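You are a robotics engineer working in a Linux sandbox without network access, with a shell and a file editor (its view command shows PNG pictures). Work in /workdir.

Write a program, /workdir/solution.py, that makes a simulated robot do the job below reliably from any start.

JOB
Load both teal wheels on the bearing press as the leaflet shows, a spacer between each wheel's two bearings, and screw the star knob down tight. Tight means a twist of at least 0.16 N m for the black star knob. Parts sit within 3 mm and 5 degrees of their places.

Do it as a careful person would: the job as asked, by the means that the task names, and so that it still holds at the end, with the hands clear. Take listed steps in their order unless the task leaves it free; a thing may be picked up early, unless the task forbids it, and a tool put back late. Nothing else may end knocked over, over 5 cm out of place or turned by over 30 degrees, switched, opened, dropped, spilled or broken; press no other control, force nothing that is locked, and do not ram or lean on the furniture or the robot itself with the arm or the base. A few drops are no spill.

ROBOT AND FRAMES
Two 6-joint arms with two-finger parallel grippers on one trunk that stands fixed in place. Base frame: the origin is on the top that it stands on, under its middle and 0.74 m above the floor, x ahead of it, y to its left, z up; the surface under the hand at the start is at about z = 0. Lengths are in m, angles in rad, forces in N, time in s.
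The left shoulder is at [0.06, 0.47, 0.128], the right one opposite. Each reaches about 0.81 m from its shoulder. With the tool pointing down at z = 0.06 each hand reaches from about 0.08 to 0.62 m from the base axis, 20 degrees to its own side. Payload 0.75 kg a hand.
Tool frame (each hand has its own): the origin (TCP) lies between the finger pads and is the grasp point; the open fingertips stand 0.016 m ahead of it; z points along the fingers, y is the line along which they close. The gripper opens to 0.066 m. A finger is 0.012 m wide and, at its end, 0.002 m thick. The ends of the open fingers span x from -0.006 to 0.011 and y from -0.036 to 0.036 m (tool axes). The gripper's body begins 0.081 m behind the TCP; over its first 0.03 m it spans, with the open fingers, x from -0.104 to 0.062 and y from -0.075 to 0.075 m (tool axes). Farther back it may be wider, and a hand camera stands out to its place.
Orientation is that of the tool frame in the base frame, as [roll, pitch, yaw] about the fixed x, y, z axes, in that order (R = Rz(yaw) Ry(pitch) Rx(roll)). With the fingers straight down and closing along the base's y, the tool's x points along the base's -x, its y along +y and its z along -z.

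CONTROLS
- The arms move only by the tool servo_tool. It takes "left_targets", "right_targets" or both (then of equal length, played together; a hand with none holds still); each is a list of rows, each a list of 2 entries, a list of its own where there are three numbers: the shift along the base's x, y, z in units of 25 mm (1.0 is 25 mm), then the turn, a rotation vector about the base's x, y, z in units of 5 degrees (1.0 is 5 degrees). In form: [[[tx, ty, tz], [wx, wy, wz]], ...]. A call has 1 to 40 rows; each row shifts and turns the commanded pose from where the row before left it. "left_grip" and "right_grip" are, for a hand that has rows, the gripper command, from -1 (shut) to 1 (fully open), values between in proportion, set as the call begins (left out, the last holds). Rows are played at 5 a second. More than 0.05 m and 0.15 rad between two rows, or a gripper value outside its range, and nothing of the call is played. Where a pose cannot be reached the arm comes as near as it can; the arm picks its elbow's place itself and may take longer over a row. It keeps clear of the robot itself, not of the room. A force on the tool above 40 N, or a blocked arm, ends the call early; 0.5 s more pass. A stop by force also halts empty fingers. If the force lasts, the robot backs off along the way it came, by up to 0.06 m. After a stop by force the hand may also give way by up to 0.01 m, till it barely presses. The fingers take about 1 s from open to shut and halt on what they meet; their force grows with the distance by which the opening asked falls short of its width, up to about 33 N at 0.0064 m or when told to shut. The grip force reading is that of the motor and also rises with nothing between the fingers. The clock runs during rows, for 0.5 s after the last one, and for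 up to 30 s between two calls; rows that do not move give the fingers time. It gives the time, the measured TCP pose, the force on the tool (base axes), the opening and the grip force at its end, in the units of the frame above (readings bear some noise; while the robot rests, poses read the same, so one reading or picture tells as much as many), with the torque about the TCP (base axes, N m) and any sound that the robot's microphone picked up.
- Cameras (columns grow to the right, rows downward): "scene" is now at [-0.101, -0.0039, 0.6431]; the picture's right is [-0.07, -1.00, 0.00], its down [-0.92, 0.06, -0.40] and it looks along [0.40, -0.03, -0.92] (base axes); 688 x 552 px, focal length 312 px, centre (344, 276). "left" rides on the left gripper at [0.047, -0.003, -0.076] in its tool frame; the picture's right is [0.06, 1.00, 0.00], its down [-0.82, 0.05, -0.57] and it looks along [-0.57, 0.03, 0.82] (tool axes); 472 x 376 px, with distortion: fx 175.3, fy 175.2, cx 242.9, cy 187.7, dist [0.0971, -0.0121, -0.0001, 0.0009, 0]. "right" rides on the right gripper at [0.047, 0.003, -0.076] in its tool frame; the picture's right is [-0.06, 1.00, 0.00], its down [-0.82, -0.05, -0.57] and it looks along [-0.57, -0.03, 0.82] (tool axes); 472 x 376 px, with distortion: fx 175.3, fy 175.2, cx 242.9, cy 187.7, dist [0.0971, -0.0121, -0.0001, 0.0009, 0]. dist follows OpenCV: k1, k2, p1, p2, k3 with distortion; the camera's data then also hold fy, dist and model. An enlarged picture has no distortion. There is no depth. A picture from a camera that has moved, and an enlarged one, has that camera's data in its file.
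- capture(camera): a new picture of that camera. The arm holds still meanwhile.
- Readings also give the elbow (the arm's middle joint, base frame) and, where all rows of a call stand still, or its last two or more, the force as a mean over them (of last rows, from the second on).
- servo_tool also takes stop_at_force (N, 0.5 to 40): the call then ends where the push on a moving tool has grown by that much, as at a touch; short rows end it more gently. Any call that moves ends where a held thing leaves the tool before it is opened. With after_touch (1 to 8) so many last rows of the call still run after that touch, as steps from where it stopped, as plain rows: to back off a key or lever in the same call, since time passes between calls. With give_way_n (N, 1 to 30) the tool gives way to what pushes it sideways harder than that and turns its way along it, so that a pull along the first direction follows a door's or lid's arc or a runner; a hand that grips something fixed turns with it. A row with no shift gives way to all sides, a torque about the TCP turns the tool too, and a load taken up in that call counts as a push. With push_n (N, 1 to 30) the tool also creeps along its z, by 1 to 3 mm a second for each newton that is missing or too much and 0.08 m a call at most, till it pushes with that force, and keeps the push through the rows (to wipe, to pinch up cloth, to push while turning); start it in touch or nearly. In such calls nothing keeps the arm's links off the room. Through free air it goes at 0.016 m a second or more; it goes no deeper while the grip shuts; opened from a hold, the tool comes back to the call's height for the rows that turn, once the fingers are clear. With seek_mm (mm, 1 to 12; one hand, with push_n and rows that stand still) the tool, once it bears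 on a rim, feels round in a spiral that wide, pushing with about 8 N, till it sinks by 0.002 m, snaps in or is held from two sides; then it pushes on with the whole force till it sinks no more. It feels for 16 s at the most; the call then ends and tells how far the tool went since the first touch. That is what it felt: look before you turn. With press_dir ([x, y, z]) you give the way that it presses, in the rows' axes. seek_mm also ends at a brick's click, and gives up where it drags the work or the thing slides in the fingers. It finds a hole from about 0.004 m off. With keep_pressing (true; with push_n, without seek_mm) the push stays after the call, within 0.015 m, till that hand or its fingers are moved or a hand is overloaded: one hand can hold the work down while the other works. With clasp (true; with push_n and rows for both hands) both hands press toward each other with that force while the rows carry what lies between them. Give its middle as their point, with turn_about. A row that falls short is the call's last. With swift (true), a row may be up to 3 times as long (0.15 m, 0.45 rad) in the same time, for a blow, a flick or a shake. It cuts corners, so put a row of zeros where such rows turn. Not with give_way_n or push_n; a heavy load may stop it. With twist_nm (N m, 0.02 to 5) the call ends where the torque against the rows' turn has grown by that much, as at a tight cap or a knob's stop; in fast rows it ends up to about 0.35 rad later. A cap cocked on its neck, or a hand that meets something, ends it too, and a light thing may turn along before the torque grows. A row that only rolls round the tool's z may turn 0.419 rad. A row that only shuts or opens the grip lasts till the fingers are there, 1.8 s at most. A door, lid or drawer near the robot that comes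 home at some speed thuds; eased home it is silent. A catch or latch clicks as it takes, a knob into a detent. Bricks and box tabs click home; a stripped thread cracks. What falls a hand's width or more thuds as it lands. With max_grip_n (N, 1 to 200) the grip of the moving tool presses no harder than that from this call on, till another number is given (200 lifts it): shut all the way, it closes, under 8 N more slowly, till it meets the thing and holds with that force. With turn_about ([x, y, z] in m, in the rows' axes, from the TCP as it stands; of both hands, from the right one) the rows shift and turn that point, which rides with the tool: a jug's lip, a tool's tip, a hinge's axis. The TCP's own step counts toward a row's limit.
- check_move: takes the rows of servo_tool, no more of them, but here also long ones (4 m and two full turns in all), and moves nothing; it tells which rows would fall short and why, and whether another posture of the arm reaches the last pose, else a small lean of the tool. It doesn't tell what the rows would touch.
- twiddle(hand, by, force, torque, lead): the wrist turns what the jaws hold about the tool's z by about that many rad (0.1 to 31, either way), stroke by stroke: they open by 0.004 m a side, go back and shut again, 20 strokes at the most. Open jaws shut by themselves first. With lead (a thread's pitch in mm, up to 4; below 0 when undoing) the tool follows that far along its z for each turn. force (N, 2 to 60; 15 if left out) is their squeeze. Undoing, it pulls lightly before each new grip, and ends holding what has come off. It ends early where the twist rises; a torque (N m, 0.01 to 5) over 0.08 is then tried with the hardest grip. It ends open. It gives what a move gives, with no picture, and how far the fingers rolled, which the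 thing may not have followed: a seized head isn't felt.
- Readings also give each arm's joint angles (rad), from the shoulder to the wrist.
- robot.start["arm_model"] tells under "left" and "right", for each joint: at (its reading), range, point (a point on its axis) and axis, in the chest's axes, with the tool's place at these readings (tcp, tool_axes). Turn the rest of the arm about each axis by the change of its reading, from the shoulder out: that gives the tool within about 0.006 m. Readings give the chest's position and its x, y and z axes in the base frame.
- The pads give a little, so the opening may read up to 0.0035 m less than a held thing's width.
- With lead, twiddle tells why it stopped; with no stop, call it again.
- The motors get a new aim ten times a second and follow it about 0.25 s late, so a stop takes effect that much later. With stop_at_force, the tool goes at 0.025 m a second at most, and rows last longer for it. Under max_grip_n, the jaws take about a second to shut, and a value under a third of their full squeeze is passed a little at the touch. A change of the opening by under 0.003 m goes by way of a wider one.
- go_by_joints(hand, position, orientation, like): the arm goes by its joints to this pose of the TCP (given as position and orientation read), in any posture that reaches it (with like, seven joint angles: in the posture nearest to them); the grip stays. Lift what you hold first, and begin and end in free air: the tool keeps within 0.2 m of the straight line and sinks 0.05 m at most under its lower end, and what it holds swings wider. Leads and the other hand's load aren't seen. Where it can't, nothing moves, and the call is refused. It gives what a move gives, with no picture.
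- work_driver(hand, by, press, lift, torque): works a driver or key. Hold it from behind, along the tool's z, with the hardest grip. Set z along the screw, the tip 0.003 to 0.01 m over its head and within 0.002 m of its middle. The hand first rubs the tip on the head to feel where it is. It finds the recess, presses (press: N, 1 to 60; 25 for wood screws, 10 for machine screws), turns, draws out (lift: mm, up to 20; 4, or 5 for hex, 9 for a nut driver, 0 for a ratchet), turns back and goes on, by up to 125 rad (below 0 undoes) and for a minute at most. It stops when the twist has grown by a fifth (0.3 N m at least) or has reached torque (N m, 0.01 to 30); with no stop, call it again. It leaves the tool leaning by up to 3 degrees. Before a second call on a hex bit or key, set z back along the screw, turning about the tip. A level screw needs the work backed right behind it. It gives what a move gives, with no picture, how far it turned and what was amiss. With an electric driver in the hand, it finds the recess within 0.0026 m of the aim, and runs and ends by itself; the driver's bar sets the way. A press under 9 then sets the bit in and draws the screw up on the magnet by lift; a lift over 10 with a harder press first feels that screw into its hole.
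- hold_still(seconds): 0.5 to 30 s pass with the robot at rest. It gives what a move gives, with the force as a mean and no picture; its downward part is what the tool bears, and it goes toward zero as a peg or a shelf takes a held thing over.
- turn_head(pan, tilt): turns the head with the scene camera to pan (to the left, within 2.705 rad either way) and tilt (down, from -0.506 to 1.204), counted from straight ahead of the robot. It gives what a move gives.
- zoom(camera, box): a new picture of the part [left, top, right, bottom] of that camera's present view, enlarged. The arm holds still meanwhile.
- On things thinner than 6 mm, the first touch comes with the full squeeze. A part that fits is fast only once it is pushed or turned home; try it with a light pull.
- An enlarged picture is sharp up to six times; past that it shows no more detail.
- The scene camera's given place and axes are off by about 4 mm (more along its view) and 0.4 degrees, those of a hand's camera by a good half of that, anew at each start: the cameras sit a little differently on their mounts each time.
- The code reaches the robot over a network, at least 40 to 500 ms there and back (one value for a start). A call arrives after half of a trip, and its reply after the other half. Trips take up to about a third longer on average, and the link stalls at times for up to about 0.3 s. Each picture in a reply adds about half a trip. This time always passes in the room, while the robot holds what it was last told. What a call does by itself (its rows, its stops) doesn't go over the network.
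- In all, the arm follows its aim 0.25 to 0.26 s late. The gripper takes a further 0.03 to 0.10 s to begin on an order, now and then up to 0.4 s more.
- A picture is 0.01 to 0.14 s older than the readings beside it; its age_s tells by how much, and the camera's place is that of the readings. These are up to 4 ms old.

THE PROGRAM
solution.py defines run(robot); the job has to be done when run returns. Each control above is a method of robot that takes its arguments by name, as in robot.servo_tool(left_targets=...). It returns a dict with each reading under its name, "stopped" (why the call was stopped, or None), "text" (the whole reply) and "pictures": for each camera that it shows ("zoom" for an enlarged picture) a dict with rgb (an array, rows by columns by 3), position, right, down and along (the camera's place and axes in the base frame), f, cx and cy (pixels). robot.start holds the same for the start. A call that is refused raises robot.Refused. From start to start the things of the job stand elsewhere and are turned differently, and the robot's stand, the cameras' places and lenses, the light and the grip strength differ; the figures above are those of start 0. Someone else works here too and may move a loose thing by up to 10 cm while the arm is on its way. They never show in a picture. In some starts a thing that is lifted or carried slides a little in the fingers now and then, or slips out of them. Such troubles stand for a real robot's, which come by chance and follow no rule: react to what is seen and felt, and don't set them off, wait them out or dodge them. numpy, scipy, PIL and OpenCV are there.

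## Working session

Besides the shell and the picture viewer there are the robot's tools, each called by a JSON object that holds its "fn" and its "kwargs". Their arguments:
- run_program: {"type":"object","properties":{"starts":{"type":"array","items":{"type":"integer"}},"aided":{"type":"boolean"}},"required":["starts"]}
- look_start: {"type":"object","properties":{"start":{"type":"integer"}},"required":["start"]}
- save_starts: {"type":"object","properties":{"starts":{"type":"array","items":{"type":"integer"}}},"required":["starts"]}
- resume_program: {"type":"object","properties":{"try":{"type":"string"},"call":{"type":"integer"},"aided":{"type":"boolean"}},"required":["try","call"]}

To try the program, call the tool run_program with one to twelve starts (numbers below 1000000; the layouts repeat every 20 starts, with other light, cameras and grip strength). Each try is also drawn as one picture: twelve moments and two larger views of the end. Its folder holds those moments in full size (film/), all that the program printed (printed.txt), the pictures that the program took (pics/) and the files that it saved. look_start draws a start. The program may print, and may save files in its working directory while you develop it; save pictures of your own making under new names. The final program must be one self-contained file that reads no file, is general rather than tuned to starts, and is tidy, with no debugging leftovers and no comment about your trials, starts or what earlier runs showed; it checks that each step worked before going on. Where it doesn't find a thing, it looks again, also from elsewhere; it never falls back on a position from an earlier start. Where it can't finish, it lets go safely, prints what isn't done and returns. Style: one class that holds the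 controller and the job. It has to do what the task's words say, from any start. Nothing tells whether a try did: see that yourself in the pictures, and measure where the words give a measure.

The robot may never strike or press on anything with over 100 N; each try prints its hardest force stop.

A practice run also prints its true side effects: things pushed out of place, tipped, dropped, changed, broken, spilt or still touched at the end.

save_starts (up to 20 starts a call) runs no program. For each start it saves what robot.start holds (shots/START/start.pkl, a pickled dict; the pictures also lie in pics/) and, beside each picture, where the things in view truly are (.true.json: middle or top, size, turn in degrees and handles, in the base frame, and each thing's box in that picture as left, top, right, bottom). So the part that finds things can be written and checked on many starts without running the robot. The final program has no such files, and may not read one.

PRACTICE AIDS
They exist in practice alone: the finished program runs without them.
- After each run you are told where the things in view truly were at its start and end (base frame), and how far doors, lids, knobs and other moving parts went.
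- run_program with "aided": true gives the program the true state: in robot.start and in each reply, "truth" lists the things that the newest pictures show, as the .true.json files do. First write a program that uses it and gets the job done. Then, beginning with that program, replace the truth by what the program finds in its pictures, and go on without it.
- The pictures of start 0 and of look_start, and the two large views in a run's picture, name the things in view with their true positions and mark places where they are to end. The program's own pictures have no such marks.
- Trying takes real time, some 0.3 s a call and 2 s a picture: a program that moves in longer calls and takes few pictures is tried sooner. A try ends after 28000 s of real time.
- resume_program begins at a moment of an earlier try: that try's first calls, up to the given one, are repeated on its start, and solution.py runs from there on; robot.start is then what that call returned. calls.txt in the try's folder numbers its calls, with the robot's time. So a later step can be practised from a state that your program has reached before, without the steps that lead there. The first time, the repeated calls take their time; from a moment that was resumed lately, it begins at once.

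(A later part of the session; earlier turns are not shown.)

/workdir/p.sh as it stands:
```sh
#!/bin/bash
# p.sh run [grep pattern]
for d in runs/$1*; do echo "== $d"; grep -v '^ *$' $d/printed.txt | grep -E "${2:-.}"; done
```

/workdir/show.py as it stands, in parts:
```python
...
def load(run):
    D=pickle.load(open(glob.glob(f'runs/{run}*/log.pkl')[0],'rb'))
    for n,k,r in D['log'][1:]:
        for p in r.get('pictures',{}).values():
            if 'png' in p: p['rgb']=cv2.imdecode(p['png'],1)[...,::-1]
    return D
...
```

{"fn": "run_program", "kwargs": {"starts": [0]}}

```text
start 0: the program ran to its end; ended at 40 s after 29 calls; force stops 0; side effects: none; picture: runs/024_start0/film.png
truly, at the start (base frame, m): bearing press middle [0.251, -0.02, 0.071], turned -90.0 degrees; blue sealed bearing middle [0.206, 0.11, 0.026], turned -90.0 degrees; bearing spacer middle [0.206, 0.23, 0.027], turned -90.0 degrees; teal stunt wheel middle [0.331, 0.19, 0.042], turned -90.0 degrees; blue sealed bearing middle [0.206, 0.17, 0.026], turned -90.0 degrees; red press drift middle [0.179, 0.271, 0.019], turned -61.0 degrees; blue sealed bearing middle [0.206, -0.15, 0.026], turned -90.0 degrees; bearing spacer middle [0.206, -0.27, 0.027], turned -90.0 degrees; teal stunt wheel middle [0.331, -0.23, 0.042], turned -90.0 degrees; blue sealed bearing middle [0.206, -0.21, 0.026], turned -90.0 degrees; red press drift middle [0.108, -0.29, 0.007], turned 45.0 degrees; black star knob middle [0.281, -0.34, 0.026], turned -90.0 degrees; wheel press kit board middle [0.311, -0.02, 0.018], turned -90.0 degrees; wheel press leaflet middle [0.582, -0.056, 0.133], turned -91.0 degrees; threadlock dropper middle [0.326, -0.56, 0.039], turned 90.0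 degrees; purple stunt peg middle [0.416, -0.56, 0.025], turned 90.0 degrees
truly, at the end (base frame, m): bearing press middle [0.251, -0.02, 0.071], turned -90.0 degrees; blue sealed bearing middle [0.206, 0.11, 0.026], turned -90.0 degrees; bearing spacer middle [0.206, 0.23, 0.027], turned -90.0 degrees; teal stunt wheel middle [0.331, 0.19, 0.042], turned -90.0 degrees; blue sealed bearing middle [0.206, 0.17, 0.026], turned -90.0 degrees; red press drift middle [0.179, 0.271, 0.019], turned -61.0 degrees; blue sealed bearing middle [0.206, -0.15, 0.026], turned -90.0 degrees; bearing spacer middle [0.206, -0.27, 0.027], turned -90.0 degrees; teal stunt wheel middle [0.331, -0.23, 0.042], turned -90.0 degrees; blue sealed bearing middle [0.206, -0.21, 0.026], turned -90.0 degrees; red press drift middle [0.108, -0.29, 0.007], turned 45.0 degrees; black star knob middle [0.281, -0.34, 0.026], turned -90.0 degrees; lube dropper middle [0.326, 0.51, 0.039], turned 90.0 degrees; threadlock dropper middle [0.326, -0.56, 0.039], turned 90.0 degrees; teal stunt peg middle [0.416, 0.51, 0.025], turned 90.0 degrees; paste pot middle [0.226, 0.515, 0.021], turned -100.0 degrees
 turned by [-0.157, 0.209, 0.0] rad about the base axes)
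left 120 None
left 150 None
left 180 None
```

```bash
cd /workdir && ./p.sh 024 | cut -c1-420; python3 -c "
import pickle;print(pickle.load(open('runs/024_start0/log.pkl','rb'))['log'][0][2]['arm_model']['right']['range'])"
```

```text
== runs/024_start0
right -150 15 [ 1.36  0.1   2.31 -0.01  1.2  -0.01] {'stopped': None, 'every row is in reach': ''} every row is in reach
right -120 12 [ 1.54  0.07  2.35 -0.17  1.17 -0.26] {'stopped': None, 'every row is in reach': ''} every row is in reach
right -90 10 [ 1.71  0.    2.44 -0.34  1.09 -0.5 ] {'stopped': None, 'every row is in reach': ''} every row is in reach
right -60 8 [ 1.85 -0.11  2.58 -0.52  0.96 -0.74] {'stopped': None, 'every row is in reach': ''} every row is in reach
right -30 6 [ 1.91 -0.27  2.75 -0.69  0.8  -1.04] {'stopped': None, 'right hand would fall short': "row 6 (row 6: the arm would meet the robot's body; short by 0.008 m and 0.0 rad; no clear posture reaches the last pose from here; it does with the tool turned by [-0.227, -0.07, -0.122] rad about the base axes)"} right hand would fall short: row 6 (row 6: the arm would meet the robot's body; short by 0.008 m and 0.0 r
right 0 4 [ 1.8  -0.49  2.9  -0.75  0.57 -1.59] {'stopped': None, 'right hand would fall short': "row 4 (row 4: the arm would meet the robot's body; short by 0.031 m and 0.0 rad; no clear posture reaches the last pose from here; it does with the tool turned by [-0.192, 0.175, 0.0] rad about the base axes)"} right hand would fall short: row 4 (row 4: the arm would meet the robot's body; short by 0.031 m and 0.0 rad; n
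right 30 None
right 60 25 [ 0.89 -0.47  2.89  0.76  0.6   1.52] {'stopped': None, 'right hand would fall short': "row 25 (row 25: the arm would meet the robot's body; short by 0.021 m and 0.0 rad; no clear posture reaches the last pose from here; it does with the tool turned by [-0.244, -0.087, 0.0] rad about the base axes)"} right hand would fall short: row 25 (row 25: the arm would meet the robot's body; short by 0.021 m and 0.0
right 90 23 [ 0.8  -0.26  2.73  0.67  0.82  1.01] {'stopped': None, 'right hand would fall short': "row 23 (row 23: the arm would meet the robot's body; short by 0.005 m and 0.0 rad; no clear posture reaches the last pose from here; it does with the tool turned by [-0.175, 0.157, 0.122] rad about the base axes)"} right hand would fall short: row 23 (row 23: the arm would meet the robot's body; short by 0.005 m and 0.
right 120 21 [ 0.88 -0.1   2.57  0.5   0.97  0.72] {'stopped': None, 'every row is in reach': ''} every row is in reach
right 150 19 [1.02 0.01 2.43 0.33 1.1  0.47] {'stopped': None, 'every row is in reach': ''} every row is in reach
right 180 17 [1.19 0.08 2.34 0.16 1.18 0.23] {'stopped': None, 'every row is in reach': ''} every row is in reach
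left -150 20 [1.31 0.77 1.17 0.35 1.53 0.79] {'stopped': None, 'every row is in reach': ''} every row is in reach
left -120 22 [1.26 0.62 1.45 0.49 1.23 1.14] {'stopped': None, 'every row is in reach': ''} every row is in reach
left -90 24 [1.26 0.47 1.72 0.59 0.9  1.51] {'stopped': None, 'every row is in reach': ''} every row is in reach
left -60 25 [1.33 0.36 1.91 0.56 0.57 2.03] {'stopped': None, 'every row is in reach': ''} every row is in reach
left -30 None
left 0 4 [ 1.59  0.35  1.92 -0.54  0.54 -2.1 ] {'stopped': None, 'left hand would fall short': "row 4 (row 4: the arm would meet the robot's body; short by 0.034 m and 0.0 rad; no clear posture reaches the last pose from here; it does with the tool turned by [-0.14, 0.192, -0.122] rad about the base axes)"} left hand would fall short: row 4 (row 4: the arm would meet the robot's body; short by 0.034 m and 0.0 rad; no
left 30 6 [ 1.67  0.46  1.74 -0.6   0.87 -1.54] {'stopped': None, 'left hand would fall short': "row 6 (row 6: the arm would meet the robot's body; short by 0.009 m and 0.0 rad; no clear posture reaches the last pose from here; it does with the tool turned by [-0.209, 0.105, -0.122] rad about the base axes)"} left hand would fall short: row 6 (row 6: the arm would meet the robot's body; short by 0.009 m and 0.0 rad; 
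left 60 8 [ 1.68  0.6   1.48 -0.5   1.2  -1.17] {'stopped': None, 'left hand would fall short': "row 5, 6, 7, 8 (row 5: the arm would meet the robot's body; short by 0.006 m and 0.14 rad; no clear posture reaches the last pose from here; it does with the tool turned by [0.297, 0.401, 0.175] rad about the base axes)"} left hand would fall short: row 5, 6, 7, 8 (row 5: the arm would meet the robot's body; short by 0.00
left 90 10 [ 1.64  0.75  1.19 -0.37  1.5  -0.82] {'stopped': None, 'left hand would fall short': "row 10 (row 10: the arm would meet the robot's body; short by 0.019 m and 0.0 rad; no clear posture reaches the last pose from here; it does with the tool turned by [-0.157, 0.209, 0.0] rad about the base axes)"} left hand would fall short: row 10 (row 10: the arm would meet the robot's body; short by 0.019 m and 0.0 rad
left 120 None
left 150 None
left 180 None
[[-3.05433, 3.05433], [-1.81514, 1.22173], [0.0, 0.0], [0.03491, 3.10669], [-3.05433, 3.05433], [-1.8326, 2.19911], [-3.05433, 3.05433]]
```

```bash
cd /workdir && ls && cat build.sh && wc -l src/*.py dev/*.py && cat src/a_head.py src/b_motion.py
```

```text
__pycache__
build.sh
dev
m.png
m1.png
mont.py
p.sh
pics
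plot.py
res.py
runs
shots
show.py
solution.py
src
start0
t1.py
t10.py
t11.py
t12.py
t13.py
t14.py
t2.py
t3.py
t4.py
t5.py
t6.py
t7.py
t8.py
t9.py
t_pnp.py
t_truth.py
#!/bin/bash
cd /workdir
if [ -n "$1" ]; then cat src/[a-y]_*.py dev/devtail.py dev/$1.py > solution.py; else cat src/*.py > solution.py; fi
python3 -m py_compile solution.py
  159 src/a_head.py
  202 src/b_motion.py
  193 src/c_vision.py
  114 src/d_survey.py
  205 src/e_job.py
   49 dev/devtail.py
   21 dev/e1.py
   20 dev/e2.py
   27 dev/e3.py
   24 dev/e4.py
   23 dev/e5.py
   14 dev/e6.py
   13 dev/e7.py
   63 dev/fit0.py
   24 dev/kin.py
   31 dev/lib0.py
   55 dev/lib1.py
   25 dev/vis0.py
   45 dev/x1.py
   75 dev/x2.py
   21 dev/x3.py
   17 dev/x4.py
   21 dev/x5.py
   22 dev/x6.py
   14 dev/x7.py
 1477 total
"""Loads two wheels, with their bearings, spacers and drifts, on the bearing press and tightens the knob.

The hands lean so that their cameras look straight down through the hole of the part they hold.
Each part is centred on the rod's tip by sight, led down the rod and checked where it comes to lie.
"""
import cv2
import numpy as np
from scipy import ndimage
from scipy.spatial.transform import Rotation

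MM = 1e-3
DEG = np.pi / 180
UP = np.array([0.0, 0.0, 1.0])
HANDS = ("left", "right")
JOINTS = [0, 1, 3, 4, 5, 6]  # the arm's joints that move

# Colour weights: an edge is where the weighted colour drops on the way out of a shape.
LIGHT = np.array([0.5, 0.5, 0.5])
BLUE = np.array([-1.0, 0.0, 1.0])
RED = np.array([1.0, -1.0, 0.0])
ANY = np.zeros(3)  # a change of colour either way

# The leaflet's order, and how high each part's top lies over the press's collar when it is home.
ORDER = ("bearing", "spacer", "wheel", "bearing", "drift") * 2 + ("knob",)
HOME = np.array([7, 17, 24, 24, 38, 45, 55, 62, 62, 76, 92]) * MM
ROD = 86.5 * MM  # from the collar to the rod's tip
BOARD = np.array([320, 880, 12]) * MM
COLLAR = BOARD[2] + 30.5 * MM


def sizes(**millimetres):
    return {kind: size * MM for kind, size in millimetres.items()}


RADIUS = sizes(wheel=54, drift=14.4, bearing=11, spacer=6.25, knob=20, peg=11)
HEIGHT = sizes(wheel=24, drift=14, bearing=7, spacer=10, knob=16)
BORE = sizes(wheel=8, drift=4.4, bearing=4.05, spacer=4.1)
LYING = sizes(wheel=52, drift=22, bearing=29, spacer=32, knob=32, peg=24)  # about how high the tops lie in the kit
WIDTH = sizes(wheel=32, drift=28.8, bearing=22, spacer=12.5, knob=35)  # between the fingers
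DEPTH = sizes(wheel=9, drift=9, bearing=6, spacer=7, knob=10)  # of the fingertips under the top

# How a thing's top looks from above: its tone, a radius that has it, radii that lack it and the grain (mm),
# and the least contrast that counts.
PATTERN = {
    "bearing": (lambda rgb: tint(rgb, BLUE), 7.5, (10.2, 4.8), 0.6, 0.35),
    "spacer": (lambda rgb: np.log(rgb.mean(-1) + 0.08), 5.1, (7.6, 2.8), 0.5, 0.2),
    "wheel": (lambda rgb: tint(rgb, -RED), 47, (37, 64), 2.0, 0.3),
    "drift": (lambda rgb: tint(rgb, RED), 9, (24,), 1.5, 0.6),
    "knob": (lambda rgb: -np.log(np.minimum(rgb.max(-1) + np.ptp(rgb, axis=-1), 0.4) + 0.08), 11, (27,), 1.5, 0.2),
    "collar": (lambda rgb: -np.maximum(tint(rgb, BLUE), 0), 8, (13.5, 20), 1.0, 0.06),
    "peg": (lambda rgb: tint(rgb, -BLUE), 7, (14, 20), 1.0, 0.25),
}

FINGERTIP = np.array([2.7, 0.0, 15.3]) * MM  # middle between the fingers' ends, tool axes
LEAN = 27 * DEG  # at this lean the hand's camera stands straight above the fingertips
TRAVEL = 0.19  # with the TCP this high, the hand and what it holds pass over everything
TAKE_UP = np.array([6.5, 32, 15, 5, 5, 5]) * 1e-3  # a little more than each joint's play by friction, rad


def unit(v):
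    return v / np.linalg.norm(v, axis=-1, keepdims=True)


def flat(v):
    return v * [1, 1, 0]


def turn(vector):
    return cv2.Rodrigues(np.asarray(vector, float))[0]


def turn_of(rot):
    return Rotation.from_matrix(rot).as_rotvec()


def turn_onto(a, b):
    """The least rotation that takes the unit vector a to b."""
    axis = np.cross(a, b)
    return turn(axis * np.arctan2(np.linalg.norm(axis), a @ b) / max(np.linalg.norm(axis), 1e-12))


def angle(a, b):
    return np.arccos(np.clip(a @ b, -1, 1))


def heading(azimuth):
    return np.array([np.cos(azimuth), np.sin(azimuth), 0.0])


def tool_axes(azimuth, lean):
    """Fingers down, the camera's side towards the azimuth, the wrist leaning away from it."""
    x = np.cos(lean) * heading(azimuth) + np.sin(lean) * UP
    z = np.sin(lean) * heading(azimuth) - np.cos(lean) * UP
    return np.stack([x, np.cross(z, x), z], axis=1)


def tint(rgb, colour):
    return rgb @ colour / (rgb.mean(-1) + 0.15)


def crossing(rays):
    """The point nearest to all the rays, each given as (eye, a point on it)."""
    across = [np.eye(3) - np.outer(unit(point - eye), unit(point - eye)) for eye, point in rays]
    return np.linalg.solve(sum(across), sum(m @ eye for m, (eye, _) in zip(across, rays)))


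def at_height(eye, point, z):
    return eye + (point - eye) * (z - eye[2]) / (point[2] - eye[2])


def plane(around, ticks_x, ticks_y):
    return around + np.stack(np.meshgrid(ticks_x, ticks_y, [0.0], indexing="ij"), axis=-1)[:, :, 0]


def project(view, points):
    seen = (points - view["eye"]) @ view["axes"]
    xy = seen[..., :2] / np.maximum(seen[..., 2:], 1e-3)
    r2 = np.minimum((xy ** 2).sum(-1, keepdims=True), 4)
    return view["centre"] + view["f"] * xy * (1 + r2 * (view["dist"][0] + r2 * view["dist"][1]))


def sample(image, pixels):
    u, v = np.moveaxis(pixels.astype(np.float32), -1, 0)
    return cv2.remap(image, u, v, cv2.INTER_LINEAR, borderMode=cv2.BORDER_REPLICATE)


def in_picture(view, pixels):
    return ((pixels > 2) & (pixels < np.array(view["image"].shape[1::-1]) - 3)).all(-1)


def arc(radius, z, colour, count=48, start=0.0, sweep=2 * np.pi):
    """Edge points (place, direction, colour) round a part's axis; lengths in mm."""
    a = start + (np.arange(count) + 0.5) * sweep / count
    out = np.stack([np.cos(a), np.sin(a), 0 * a], axis=1)
    return np.hstack([(radius * out + z * UP) * MM, np.cross(UP, out), np.tile(colour, (count, 1))])


def line(a, b, colour, count):
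    """Edge points from a to b (mm), the shape lying to the left."""
    a, b = np.asarray(a, float), np.asarray(b, float)
    places = a + np.linspace(0.12, 0.88, count)[:, None] * (b - a)
    return np.hstack([places * MM, np.tile(unit(b - a), (count, 1)), np.tile(colour, (count, 1))])


def prism(place, top, radius=0.0, half=(0, 0), yaw=0.0):
    """An upright obstacle: a box with these half sides, widened by a radius."""
    return [place[0], place[1], top, radius, half[0], half[1], yaw]


def gripper_points(gap):
    """Points on the gripper in its own axes, each with the room it should be given."""
    points = [[2.7 + side * (6 + 0.33 * s), sign * (gap / 2 / MM + 2 + 0.42 * s), 16 - s, 3]
              for s in (0, 4, 8, 14, 22, 32, 44) for side in (-1, 0, 1) for sign in (-1, 1)]
    points += [[x, y, -70, 14] for x in np.linspace(-45, 62, 5) for y in np.linspace(-82, 82, 8)]
    points += [[x, y, z, 14] for x in np.linspace(-135, -60, 4) for y in (-25, 0, 25) for z in (-95, -130, -165)]
    points += [[0, 0, z, 55] for z in (-140, -180, -220)]
    return np.array(points) * MM


class WheelPress:
    """Controller and job. A pose is (position, axes); a part's pose is that of the middle of its top."""

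    def __init__(self, robot):
        self.robot = robot
        self.state = robot.start
        self.scene = robot.start["pictures"]["scene"]
        self.level = {hand: np.eye(3) for hand in HANDS}  # turns the tool's axes as read into the true ones
        self.kit_level = {}  # the level that holds over the kit
        self.rod = {}  # the rod's tip as each hand sees it, and the level that holds there
        self.things = []  # what lies about: kind, place and axes
        self.press, self.board = None, None
        self.loaded = 0  # how many parts are on the rod
        self.aim = {}  # the joint angles at which the present command lets each arm come to rest
        self.arm, self.mount = {}, {}
        for hand in HANDS:
            model = robot.start["arm_model"][hand]
            chest = np.array(robot.start["chest position"])
            self.arm[hand] = {
                "at": np.array(model["at"])[JOINTS],
                "range": np.array(model["range"])[JOINTS],
                "point": np.array(model["point"])[JOINTS] + chest,
                "axis": unit(np.array(model["axis"])[JOINTS]),
                "tcp": np.array(model["tcp"]) + chest,
                "axes": turn(turn_of(np.array(model["tool_axes"]).T)),
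            }
            place, axes = self.reading(hand)
            eye, eye_axes = self.camera_pose(robot.start["pictures"][hand])
            self.mount[hand] = {"told": axes.T @ (eye - place), "eye": axes.T @ (eye - place), "axes": axes.T @ eye_axes}
            self.aim[hand] = self.joints(hand)

    # ---------------------------------------------------------------- kinematics

    def call(self, name, **arguments):
        reply = getattr(self.robot, name)(**arguments)
        if "left_position" in reply:
            self.state = reply
        return reply

    def reading(self, hand):
        return (np.array(self.state[hand + "_position"]),
                Rotation.from_euler("xyz", self.state[hand + "_orientation"]).as_matrix())

    def pose(self, hand):
        place, axes = self.reading(hand)
        return place, self.level[hand] @ axes

    def gap(self, hand):
        return self.state[hand + "_finger_gap"]

    def shoulder(self, hand):
        return self.arm[hand]["point"][1]

    def forward(self, hand, joints):
        """The tool's pose as it would be read at these joint angles, and the arm's Jacobian."""
        arm = self.arm[hand]
        rot, move, axes, points = np.eye(3), np.zeros(3), [], []
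        for axis, point, change in zip(arm["axis"], arm["point"], joints - arm["at"]):
            axes.append(rot @ axis)
            points.append(rot @ point + move)
            step = turn(axis * change)
            move, rot = move + rot @ (point - step @ point), rot @ step
        place = rot @ arm["tcp"] + move
        return place, rot @ arm["axes"], np.hstack([np.cross(axes, place - np.array(points)), axes]).T

    def inverse(self, hand, place, axes, joints):
        """Joint angles near the given ones for a pose as read, and how far they miss it."""
        joints = np.array(joints, float)
        for _ in range(30):
            here, here_axes, jacobian = self.forward(hand, joints)
            miss = np.r_[place - here, turn_of(axes @ here_axes.T)]
            if np.abs(miss).max() < 1e-6:
                break
            step = np.linalg.solve(jacobian.T @ jacobian + 1e-6 * np.eye(6), jacobian.T @ miss)
            joints += step * min(1, 0.5 / np.abs(step).max())
        return joints, np.abs(miss).max()

    def joints(self, hand):
        return self.inverse(hand, *self.reading(hand), np.array(self.state[hand + "_joint angles"])[JOINTS])[0]

    def posture(self, hand, place, axes, near=None):
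        """Joint angles for a true pose, with the wrist unflipped; None where the arm can't take it."""
        axes = self.level[hand].T @ axes
        arm = self.arm[hand]
        if near is None:
            out = flat(place - 0.2 * axes[:, 2] - self.shoulder(hand))
            swing = np.arctan2(out[1], out[0])
            roll = np.angle(np.exp(1j * (np.arctan2(-axes[1, 0], -axes[0, 0]) - swing)))
            near = np.array([swing, 0.3, 1.2, 0, 1.6, -roll])
            near[[0, 5]] *= arm["axis"][0, 2]
        joints, miss = self.inverse(hand, place, axes, near)
        inside = (joints > arm["range"][:, 0] + 0.06) & (joints < arm["range"][:, 1] - 0.06)
        return joints if miss < 1e-4 and inside.all() else None

    # ---------------------------------------------------------------- motion

    def aimed_pose(self, hand):
        place, axes, _ = self.forward(hand, self.aim[hand])
        return place, self.level[hand] @ axes

    def play(self, hand, path, heights=(), gap=None, **options):
        """Leads the arm through a list of joint angles; heights replace those of the path's first poses.
        Returns whether it ran to the end."""
        place, axes, _ = self.forward(hand, self.aim[hand])
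        rows = []
        for index, joints in enumerate(path):
            new_place, new_axes, _ = self.forward(hand, joints)
            if index < len(heights):
                new_place[2] = heights[index]
            rows.append([((new_place - place) / 0.025).tolist(), (turn_of(new_axes @ axes.T) / (5 * DEG)).tolist()])
            place, axes = new_place, new_axes
        if gap is not None:
            options[hand + "_grip"] = float(np.clip(gap / 0.033 - 1, -1, 1))
        for first in range(0, len(rows), 40):
            if self.call("servo_tool", **{hand + "_targets": rows[first:first + 40]}, **options)["stopped"]:
                self.aim[hand] = self.joints(hand)
                return False
        self.aim[hand] = path[-1]
        return True

    def sweep(self, hand, start, end):
        """An eased path between two postures, and heights that change evenly along it."""
        poses = [self.forward(hand, joints) for joints in np.linspace(start, end, 9)]
        rows = 8 * max(max(np.linalg.norm(b[0] - a[0]) / 0.035, np.linalg.norm(turn_of(b[1] @ a[1].T)) / 0.12)
                       for a, b in zip(poses, poses[1:]))
        pace = np.r_[0.5, np.ones(int(rows + 0.5)), 0.5]
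        share = np.cumsum(pace) / pace.sum()
        return [start + s * (end - start) for s in share], poses[0][0][2] + share * (poses[-1][0][2] - poses[0][0][2])

    def reach_for(self, hand, place, axes):
        here, here_axes = self.aimed_pose(hand)
        nearby = np.linalg.norm(place - here) < 0.12 and np.linalg.norm(turn_of(axes @ here_axes.T)) < 0.3
        joints = self.posture(hand, place, axes, self.aim[hand] if nearby else None)
        if joints is None:
            raise RuntimeError("a pose is out of the arm's reach")
        return joints

    def move(self, hand, place, axes=None, within=None, gap=None):
        """Goes to a pose through free air, and again till the TCP reads within a distance of it sideways.
        Every joint ends the move turning as in a descent, so that friction always acts alike."""
        axes = self.aimed_pose(hand)[1] if axes is None else axes
        joints = self.reach_for(hand, place, axes)
        descent = np.linalg.solve(self.forward(hand, joints)[2], [0, 0, -1, 0, 0, 0])
        back = TAKE_UP * np.where(descent > -0.2, 1, -1)
        for _ in range(4):
            far = np.abs(joints - self.aim[hand]).max() > 0.15
            path, heights = self.sweep(hand, self.aim[hand], joints - back)
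            if within:
                path += [joints - share * back for share in (1, 0.5, 0.15, 0, 0)]
            if not self.play(hand, path, heights, gap):
                raise RuntimeError("the arm was stopped on its way")
            if not within:
                return
            miss = self.pose(hand)[0] - place
            self.aim[hand] = joints + (self.joints(hand) - joints) * (1 if far or np.linalg.norm(miss) > 3 * MM else 0.6)
            if np.linalg.norm(flat(miss)) < within and abs(miss[2]) < within + 1.5 * MM:
                return

    def follow(self, hand, places, axes, **options):
        """Leads the TCP through places, one a row. Returns whether it ran through."""
        path = [self.aim[hand]]
        for place in places:
            path.append(self.posture(hand, place, axes, path[-1]))
            if path[-1] is None:
                raise RuntimeError("a pose is out of the arm's reach")
        return self.play(hand, path[1:] + path[-1:], **options)

    def glide(self, hand, way, speed, touch=None):
        """A straight move; with touch, it ends where the force grows by that much. Returns whether it ran through."""
        place, axes = self.aimed_pose(hand)
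        places = np.linspace(place, place + way, int(np.linalg.norm(way) / (0.2 * speed)) + 2)[1:]
        return self.follow(hand, places, axes, **({"stop_at_force": touch} if touch else {}))

    def grip(self, hand, gap):
        self.play(hand, [self.aim[hand]] * 5, gap=gap)

    def rise(self, hand):
        climb = TRAVEL - self.pose(hand)[0][2]
        if climb > 0.03 and not self.glide(hand, UP * (climb + 0.01), 0.1):
            raise RuntimeError("the hand was stopped as it rose")

    def travel(self, hand, place, axes, within=None, gap=None):
        """Goes to a pose by way of the free air over the bench; wide turns are made clear of pole and leaflet."""
        self.rise(hand)
        above = np.r_[place[:2], max(place[2], TRAVEL)]
        rolls = self.aim[hand][5], self.reach_for(hand, above, axes)[5]
        if np.ptp(rolls) > 1.2:
            middle = np.array([0.25, 0.5 * self.shoulder(hand)[1], TRAVEL + 0.04])
            joints = self.reach_for(hand, middle, tool_axes(np.pi, 0))
            for roll in rolls:
                if not self.play(hand, *self.sweep(hand, self.aim[hand], np.r_[joints[:5], roll])):
                    raise RuntimeError("the arm was stopped on its way")
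        self.move(hand, above, axes, gap=gap)
        if within:
            self.move(hand, place, axes, within)

    def park(self, hand):
        side = np.sign(self.shoulder(hand)[1])
        place = np.array([0.33, 0.44 * side, 0.24])
        if np.linalg.norm(self.pose(hand)[0] - place) > 0.04:
            self.travel(hand, place, tool_axes(0.6 * side, LEAN))
```

```bash
cd /workdir && cat src/c_vision.py src/d_survey.py
```

```text
    # ---------------------------------------------------------------- seeing

    @staticmethod
    def camera_pose(picture):
        axes = np.stack([picture["right"], picture["down"], picture["along"]], axis=1)
        return np.array(picture["position"], float), turn(turn_of(axes))

    def view_of(self, camera, picture, tool=None):
        """A picture with its camera's true pose; that of a hand also tells the tool's pose."""
        eye, axes = self.camera_pose(picture)
        if camera in HANDS:
            mount = self.mount[camera]
            if tool is None:
                read = axes @ mount["axes"].T
                tool = eye - read @ mount["told"], self.level[camera] @ read
            eye, axes = tool[0] + tool[1] @ mount["eye"], tool[1] @ mount["axes"]
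        return {"picture": picture, "image": picture["rgb"].astype(np.float32) / 255, "eye": eye, "axes": axes,
                "tool": tool, "f": picture["f"], "centre": np.array([picture["cx"], picture["cy"]]) - 0.5,
                "dist": picture.get("dist", (0, 0))}

    def look(self, camera, point, radius):
        """An enlarged picture of all within a radius of a point."""
        if camera in HANDS:
            whole = self.view_of(camera, self.robot.start["pictures"][camera], self.pose(camera))
        else:
            whole = self.view_of(camera, self.scene)
        size = np.array(whole["image"].shape[1::-1])
        across = whole["axes"].T[:2] * radius
        corners = project(whole, point + np.vstack([across, -across]))
        half = size / 2 * np.clip((np.ptp(corners, axis=0) / size).max(), 1 / 6, 0.9)
        middle = np.clip(corners.mean(0), half, size - half)
        reply = self.call("zoom", camera=camera, box=np.r_[middle - half, middle + half].tolist())
        return self.view_of(camera, reply["pictures"]["zoom"])

    @staticmethod
    def outline(kind, eye):
        """The edges that a thing shows to an eye at this place in its own frame."""
        if kind == "bearing":
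            return np.vstack([arc(9.0, 0, BLUE), arc(6.0, 0, -BLUE, 36)])
        if kind == "spacer":
            return np.vstack([arc(6.15, -0.15, LIGHT), arc(4.45, -0.25, -LIGHT, 32)])
        if kind == "wheel":
            return np.vstack([arc(40.0, -0.4, RED, 64), arc(16.0, 0, LIGHT, 32)])
        if kind == "collar":
            return arc(10.5, -0.2, -BLUE)
        if kind == "drift":
            top, hole, depth = arc(14.4, -0.2, RED, 60), arc(5.1, 0, ANY, 24), 13.6 * MM
        else:
            a = np.arange(37) * np.pi / 18
            star = (17 + 3 * np.cos(6 * a))[:, None] * np.stack([np.cos(a), np.sin(a), 0 * a], axis=1)
            top = np.vstack([line(p, q, -LIGHT, 2) for p, q in zip(star, star[1:])])
            hole, depth = arc(4.2, 0, -LIGHT, 24), 12 * MM
        # Where a side shows, the outline runs along its foot, and its top edge lies within the shape.
        side = ((eye - top[:, :3]) * np.cross(top[:, 3:6], UP)).sum(1) > 0
        foot, brow = top[side], top[side]
        foot[:, 2] -= depth
        brow[:, 6:] = ANY
        seen = foot[:, :3] + (eye - foot[:, :3]) * depth / (eye[2] + depth)
        rim = top[:, :2].astype(np.float32) * 1000
        clear = np.array([cv2.pointPolygonTest(rim, tuple(p[:2] * 1000), True) for p in seen])
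        return np.vstack([top[~side], foot[clear < 0], brow[clear < -1], hole])

    @staticmethod
    def find_edges(view, points, tangents, colours, reach):
        """For each model point: pixels to the best edge across it, its strength, and pixels per metre."""
        pixels = project(view, points)
        slopes = np.stack([(project(view, points + 1e-5 * e) - pixels) / 1e-5 for e in np.eye(3)], axis=-1)
        along = unit(np.einsum("nij,nj->ni", slopes, tangents))
        out = along[:, ::-1] * [-1, 1]
        steps = np.arange(-reach - 1, reach + 1.01, 0.5)
        track = pixels[:, None] + steps[None, :, None] * out[:, None]
        profile = sum(sample(view["image"], track + side * along[:, None]) for side in (-1.5, 0, 1.5)) / 3
        change = -2 * ndimage.gaussian_filter1d(profile, 1.6, axis=1, order=1, mode="nearest")
        drop = np.where(colours.any(1)[:, None], np.einsum("nsc,nc->ns", change, colours), np.linalg.norm(change, axis=2))
        peaks = (drop[:, 2:-2] >= drop[:, 1:-3]) & (drop[:, 2:-2] > drop[:, 3:-1])
        merit = peaks * drop[:, 2:-2] * (1 - 0.3 * (steps[2:-2] / reach) ** 2)
        best, row = merit.argmax(1) + 2, np.arange(len(points))
        a, b, c = drop[row, best - 1], drop[row, best], drop[row, best + 1]
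        offset = steps[best] + np.clip(0.25 * (a - c) / np.minimum(a - 2 * b + c, -1e-9), -0.25, 0.25)
        return offset, b * (merit.max(1) > 0) * in_picture(view, pixels), np.einsum("ni,nij->nj", out, slopes)

    def fit(self, view, shape, place, axes, reach=12, loose=(5, 5, 5), tilt=10, twist=0.1, faint=0.03):
        """Draws a shape's edges onto those in a picture. Loose (mm), tilt and twist (degrees) say how
        far it may be from the given pose. Returns the pose and the share of its edges that were found."""
        spread = np.r_[np.array(loose) * MM, tilt * DEG, tilt * DEG, twist * DEG]
        moved, start = np.zeros(6), axes
        for reach in [max(2, round(reach * share)) for share in (1, 0.7, 0.45, 0.3, 0.15, 0)]:
            edges = self.outline(shape, axes.T @ (view["eye"] - place)) if isinstance(shape, str) else shape
            levers = edges[:, :3] @ axes.T
            offset, strength, slope = self.find_edges(view, place + levers, edges[:, 3:6] @ axes.T, edges[:, 6:], reach)
            effect = np.hstack([slope, np.cross(levers, slope) @ start]) * spread
            step = np.zeros(6)
            for width in reach * np.array([1.6, 1.0, 0.7, 0.5]):
                weight = np.clip(strength / faint, 0, 1) ** 2 * np.clip(1 - ((offset - effect @ step) / width) ** 2, 0, 1) ** 2
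                noise = reach / 2
                step = np.linalg.solve(effect.T @ (effect * weight[:, None]) + noise ** 2 * np.eye(6),
                                       effect.T @ (weight * offset) - noise ** 2 * moved)
            moved += step
            place = place + (step * spread)[:3]
            axes = turn(start @ (step * spread)[3:]) @ axes
        return place, axes, np.mean((strength > 0.5 * faint) & (np.abs(offset - effect @ step) < 1))

    def search(self, view, kind, around, span):
        """Places at the height of a point, and within a span of it, that look like a thing's top; best first."""
        tone, on, off, grain, least = PATTERN[kind]
        cell = grain * MM
        pad = int(max(off) * MM / cell) + 2
        ticks = [np.arange(-int(s / cell) - pad, int(s / cell) + pad + 1) * cell for s in np.broadcast_to(span, 2)]
        grid = plane(around, *ticks)
        pixels = project(view, grid)
        scale = view["f"] * cell / np.linalg.norm(view["eye"] - around)
        top = tone(sample(cv2.GaussianBlur(view["image"], (0, 0), max(0.5 * scale, 0.3)), pixels)).astype(np.float32)
        top[~in_picture(view, pixels)] = np.nan

        def ring(radius, direction):
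            i, j = pad + np.round(radius * MM / cell * heading(direction)[:2]).astype(int)
            return top[i:i + top.shape[0] - 2 * pad, j:j + top.shape[1] - 2 * pad]

        contrasts = [ring(on, a) - np.max([ring(radius, a) for radius in off], axis=0) for a in np.arange(16) * np.pi / 8]
        score = np.sort(np.nan_to_num(contrasts), axis=0)[3:10].mean(0)
        peaks = np.argwhere((score == ndimage.maximum_filter(score, 2 * int(on * MM / cell) + 1)) & (score > least))
        peaks = sorted(peaks, key=lambda ij: -score[tuple(ij)])
        return [(grid[i + pad, j + pad], score[i, j]) for i, j in peaks]

    def examine(self, view, kind, place):
        """The pose that best explains the thing at a place, upright or leaning, and the share of its edges found."""
        reach = 0.25 * min(RADIUS[kind], 0.02) * view["f"] / np.linalg.norm(view["eye"] - place) + 3
        starts, places = [np.eye(3)], [place]
        if kind in ("drift", "knob"):
            starts += [turn(heading(a) * 30 * DEG) for a in np.arange(6) * np.pi / 3]
        if kind == "knob":
            starts = [axes @ turn(UP * twist * DEG) for axes in starts for twist in (0, 20, 40)]
            grid = plane(place, *[np.arange(-16, 17) * MM] * 2)
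            light = cv2.GaussianBlur(sample(view["image"], project(view, grid)).max(-1), (0, 0), 1.5)
            places.append(grid[np.unravel_index(light.argmin(), light.shape)])  # its hole is the darkest spot
        options = {"loose": (10, 10, 15), "tilt": 2 if kind == "spacer" else 20, "twist": 20 if kind == "knob" else 0.1}
        best = max((self.fit(view, kind, place, axes, reach, **options) for place in places for axes in starts),
                   key=lambda found: found[2])
        return self.fit(view, kind, *best[:2], reach / 2, **options)

    def calibrate_camera(self, hand):
        """Finds where the hand's camera truly sits, from the open fingertips in its picture."""
        place, axes = self.pose(hand)
        view = self.look(hand, place + axes @ FINGERTIP, 0.04)
        y = self.gap(hand) / 2 / MM - 0.2
        corners = np.array([[11.1, y + 7.6, 0.3], [7.55, y + 2.2, 15.3], [7.55, y, 15.3], [-2.15, y, 15.3], [-6.9, y + 1.3, 0.3]])
        pairs = [(0, 1), (2, 3), (3, 4)]
        edges = np.vstack([line(corners[a], corners[b], -LIGHT, 14) for a, b in pairs]
                          + [line(corners[b] * [1, -1, 1], corners[a] * [1, -1, 1], -LIGHT, 14) for a, b in pairs])
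        place, axes = view["tool"]
        found, _, share = self.fit(view, edges, place, axes, reach=30, loose=(4, 4, 4), tilt=0.05, faint=0.015)
        if share > 0.6:
            self.mount[hand]["eye"] = self.mount[hand]["eye"] - axes.T @ (found - place)
        return share > 0.6

    def find_tip(self, view, guess, span, hole=None):
        """The rod's tip within a span of a guess and at its height, and how clearly it shows.
        With hole (kind, pose of a held part), only what shows through that part's bore counts."""
        cell, pad = 0.1 * MM, 50
        half = int(span / cell) + pad
        ticks = np.arange(-half, half + 1) * cell
        grid = plane(guess, ticks, ticks)
        top = np.log(sample(view["image"], project(view, grid)) + 0.15).transpose(2, 0, 1).copy()
        clear = np.ones(grid.shape[:2], np.float32)
        sight = view["eye"] - guess
        if hole:
            kind, (place, axes) = hole
            for middle in (place, place - HEIGHT[kind] * axes[:, 2]):
                passing = grid + (view["eye"] - grid) * (middle - guess)[2] / sight[2]
                clear *= np.linalg.norm(passing - middle, axis=-1) < BORE[kind] - 0.35 * MM
        gx, gy = (ndimage.gaussian_filter(top, (0, 1, 1), order=order) for order in ((0, 1, 0), (0, 0, 1)))
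        score = 0
        for a in np.arange(40) * np.pi / 20:
            x, y = heading(a)[:2].astype(np.float32)
            across, along = x * gx + y * gy, x * gy - y * gx
            skew = 1.5 * np.abs(along).max(0)
            # The cone below the flat end is darker, in some colour, than both that end and what lies behind.
            for radius, depth, step in ((3.1 * MM, 0, -across), (3.9 * MM, 2 * MM, across)):
                edge = np.maximum(step.max(0), -0.5 * step.min(0))
                edge = np.tanh(np.maximum(edge - skew, 0) / 0.036) * clear
                spot = radius * heading(a) * (1 - depth / sight[2]) + sight * depth / sight[2]
                i, j = np.clip(pad + np.round(spot[:2] / cell).astype(int), 0, 2 * pad)
                score = score + edge[i:i + len(ticks) - 2 * pad, j:j + len(ticks) - 2 * pad] / 80
        i, j = np.unravel_index(score.argmax(), score.shape)
        return grid[i + pad, j + pad], score[i, j]

    @staticmethod
    def spoke_azimuth(view, place):
        a = np.arange(120) * np.pi / 60
        ring = np.stack([np.cos(a), np.sin(a), 0 * a], axis=1) * np.array([23, 26, 29])[:, None, None] * MM
        gold = (sample(view["image"], project(view, place - 5.5 * MM * UP + ring)) @ [1, 0.5, -1]).mean(0)
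        return np.angle(gold @ np.exp(4j * a)) / 4


    # ---------------------------------------------------------------- the bench

    def survey(self):
        """Parks the hands and maps board, press and loose things with the scene camera."""
        for hand in HANDS:
            self.park(hand)
        self.scene = self.call("capture", camera="scene")["pictures"]["scene"]
        whole = self.view_of("scene", self.scene)
        self.map_bench(whole)
        hits = []
        for x in (0.15, 0.38):
            for y in (-0.33, 0, 0.33):
                view = self.look("scene", np.array([x, y, 0.02]), 0.16)
                for rank, kind in enumerate(LYING):
                    hits += [(rank, -score, kind, place, view)
                             for place, score in self.search(view, kind, np.array([x, y, LYING[kind]]), (0.12, 0.17))]
        self.things = []
        rod = self.press["place"] + np.outer(np.linspace(0, ROD, 12), UP)
        rod = np.array([at_height(whole["eye"], point, 0.03) for point in rod])
        for _, _, kind, place, view in sorted(hits, key=lambda hit: hit[:2]):
            stack = 0.065 if self.loaded > 2 else 0.02
            if (np.linalg.norm(flat(rod - place), axis=1).min() < stack or abs(place[1]) > 0.485
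                    or place[0] > self.board[0] + BOARD[0] / 2 - 0.015
                    or any(np.linalg.norm(flat(place - other["place"])) < RADIUS[other["kind"]] + 0.008
                           for other in self.things)):
                continue
            axes = np.eye(3)
            if kind in ("drift", "knob"):
                found, axes, share = self.examine(view, kind, place)
                if share < 0.45:
                    continue
                place = at_height(view["eye"], found, place[2])
            self.things.append({"kind": kind, "place": place, "axes": axes})

    def map_bench(self, view):
        """Finds the grey board on the wooden table, and the press's blue foot."""
        xs, ys = np.arange(0.05, 0.5, 0.002), np.arange(-0.55, 0.55, 0.002)
        grid = plane(np.zeros(3), xs, ys)
        yellow = tint(sample(view["image"], project(view, grid + BOARD[2] * UP)), -BLUE)
        middle = yellow[:, abs(ys) < 0.3]
        grey = yellow < (np.median(middle[:15]) + np.median(middle[80:190])) / 2
        near = np.argmax(grey[:, abs(ys) < 0.3].mean(1) > 0.5)
        across = ys[grey[near + 5:near + 120].mean(0) > 0.75]
        self.board = np.array([xs[near] + BOARD[0] / 2, np.median(across), BOARD[2]])
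        blue = tint(sample(view["image"], project(view, grid + 0.028 * UP)), BLUE) > 0.25
        blue = ndimage.binary_opening(blue & (grid[..., 0] < xs[near] + BOARD[0]), iterations=2)
        labels, count = ndimage.label(ndimage.binary_dilation(blue, iterations=5))
        if not count:
            raise RuntimeError("the press isn't to be seen")
        foot = blue & (labels == 1 + np.bincount(labels[blue])[1:].argmax())
        middle, sides, yaw = cv2.minAreaRect(grid[foot][:, :2].astype(np.float32))
        self.press = {"place": np.r_[middle, COLLAR], "half": np.array(sides) / 2, "yaw": yaw * DEG}

    def obstacles(self, target=None, offset=np.zeros(3)):
        """All that stands on the bench but the target, moved by the offset of a hand's view from the map."""
        press, board = self.press, self.board
        stack = COLLAR + HOME[self.loaded - 1] if self.loaded else 0
        prisms = [prism(board, BOARD[2], half=BOARD[:2] / 2),
                  prism(board + [BOARD[0] / 2 + 0.11, 0, 0], 0.27, half=(0.1, 0.22)),
                  prism(press["place"], 0.032, half=press["half"], yaw=press["yaw"]),
                  prism(press["place"], COLLAR + ROD, 0.006),
                  prism(press["place"], stack, RADIUS["wheel" if self.loaded > 2 else "bearing"])]
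        prisms += [prism(thing["place"], thing["place"][2] + 0.004, RADIUS[thing["kind"]])
                   for thing in self.things if thing is not target]
        prisms = np.array(prisms)
        prisms[:, :2] += offset[:2]
        fixed = [prism((0, 0), 0, 2.0), prism((-0.02, 0), 0.7, 0.05)]
        for side in (-1, 1):
            fixed += [prism((0.06, 0.47 * side), 0.03, 0.11), prism((0.06, 0.47 * side), 0.2, 0.07),
                      prism((0.4, 0.6 * side), 0.11, half=(0.25, 0.11))]
        return np.vstack([prisms, fixed])

    @staticmethod
    def crowding(points, room, prisms):
        """How far points, each with the room it should have, reach into the obstacles; summed over those."""
        x, y, top, radius, half_x, half_y, yaw = prisms.T[:, :, None]
        dx, dy = points[:, 0] - x, points[:, 1] - y
        u, v = abs(dx * np.cos(yaw) + dy * np.sin(yaw)) - half_x, abs(dy * np.cos(yaw) - dx * np.sin(yaw)) - half_y
        beside = np.hypot(np.maximum(u, 0), np.maximum(v, 0)) + np.minimum(np.maximum(u, v), 0) - radius
        return np.maximum(room - np.maximum(beside, points[:, 2] - top), 0).max(1).sum()

    def outward(self, hand, place):
        """The azimuth for the camera that suits the wrist best at a place."""
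        out = place - self.shoulder(hand)
        return np.arctan2(out[1], out[0]) + 0.5 * np.sign(self.shoulder(hand)[1])

    @staticmethod
    def grasp_point(kind, lean):
        """Where the middle of a part's top is to lie, in the tool's axes."""
        return FINGERTIP + DEPTH[kind] * tool_axes(0, lean).T @ UP

    def plan_grasp(self, hand, thing, lean, prisms, near=None):
        """The grasp with the most room and the least turning: (cost, azimuth, tool axes), or None."""
        kind, place, axes = thing["kind"], thing["place"], thing["axes"]
        tilt = turn_onto(UP, axes[:, 2])
        near = self.outward(hand, place) if near is None else near
        own = tilt.T @ axes[:, 0]
        start, count = {"wheel": (np.arctan2(own[1], own[0]) + np.pi / 4, 4),
                        "knob": (np.arctan2(own[1], own[0]), 6)}.get(kind, (near, 24))
        body = gripper_points(WIDTH[kind] + 0.012)
        grasps = []
        for azimuth in start + np.arange(count) * 2 * np.pi / count:
            tool = tilt @ tool_axes(azimuth, lean)
            tcp = place - tool @ self.grasp_point(kind, lean)
            cost = (self.crowding(tcp + body[:, :3] @ tool.T, body[:, 3], prisms) / MM + 6 * abs(tool[2, 1])
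                    + angle(heading(azimuth), heading(near)) + 10 * max(angle(tool[:, 2], -UP) - LEAN, 0))
            grasps.append((cost, azimuth, tool, tcp))
        for cost, azimuth, tool, tcp in sorted(grasps, key=lambda grasp: grasp[0]):
            joints = self.posture(hand, tcp, tool)
            if (joints is not None and abs(joints[5]) < 2.9
                    and self.posture(hand, np.r_[tcp[:2], TRAVEL + 0.015], tool, joints) is not None):
                return cost + 10 * np.linalg.norm(flat(place - self.shoulder(hand))), azimuth, tool
        return None
```

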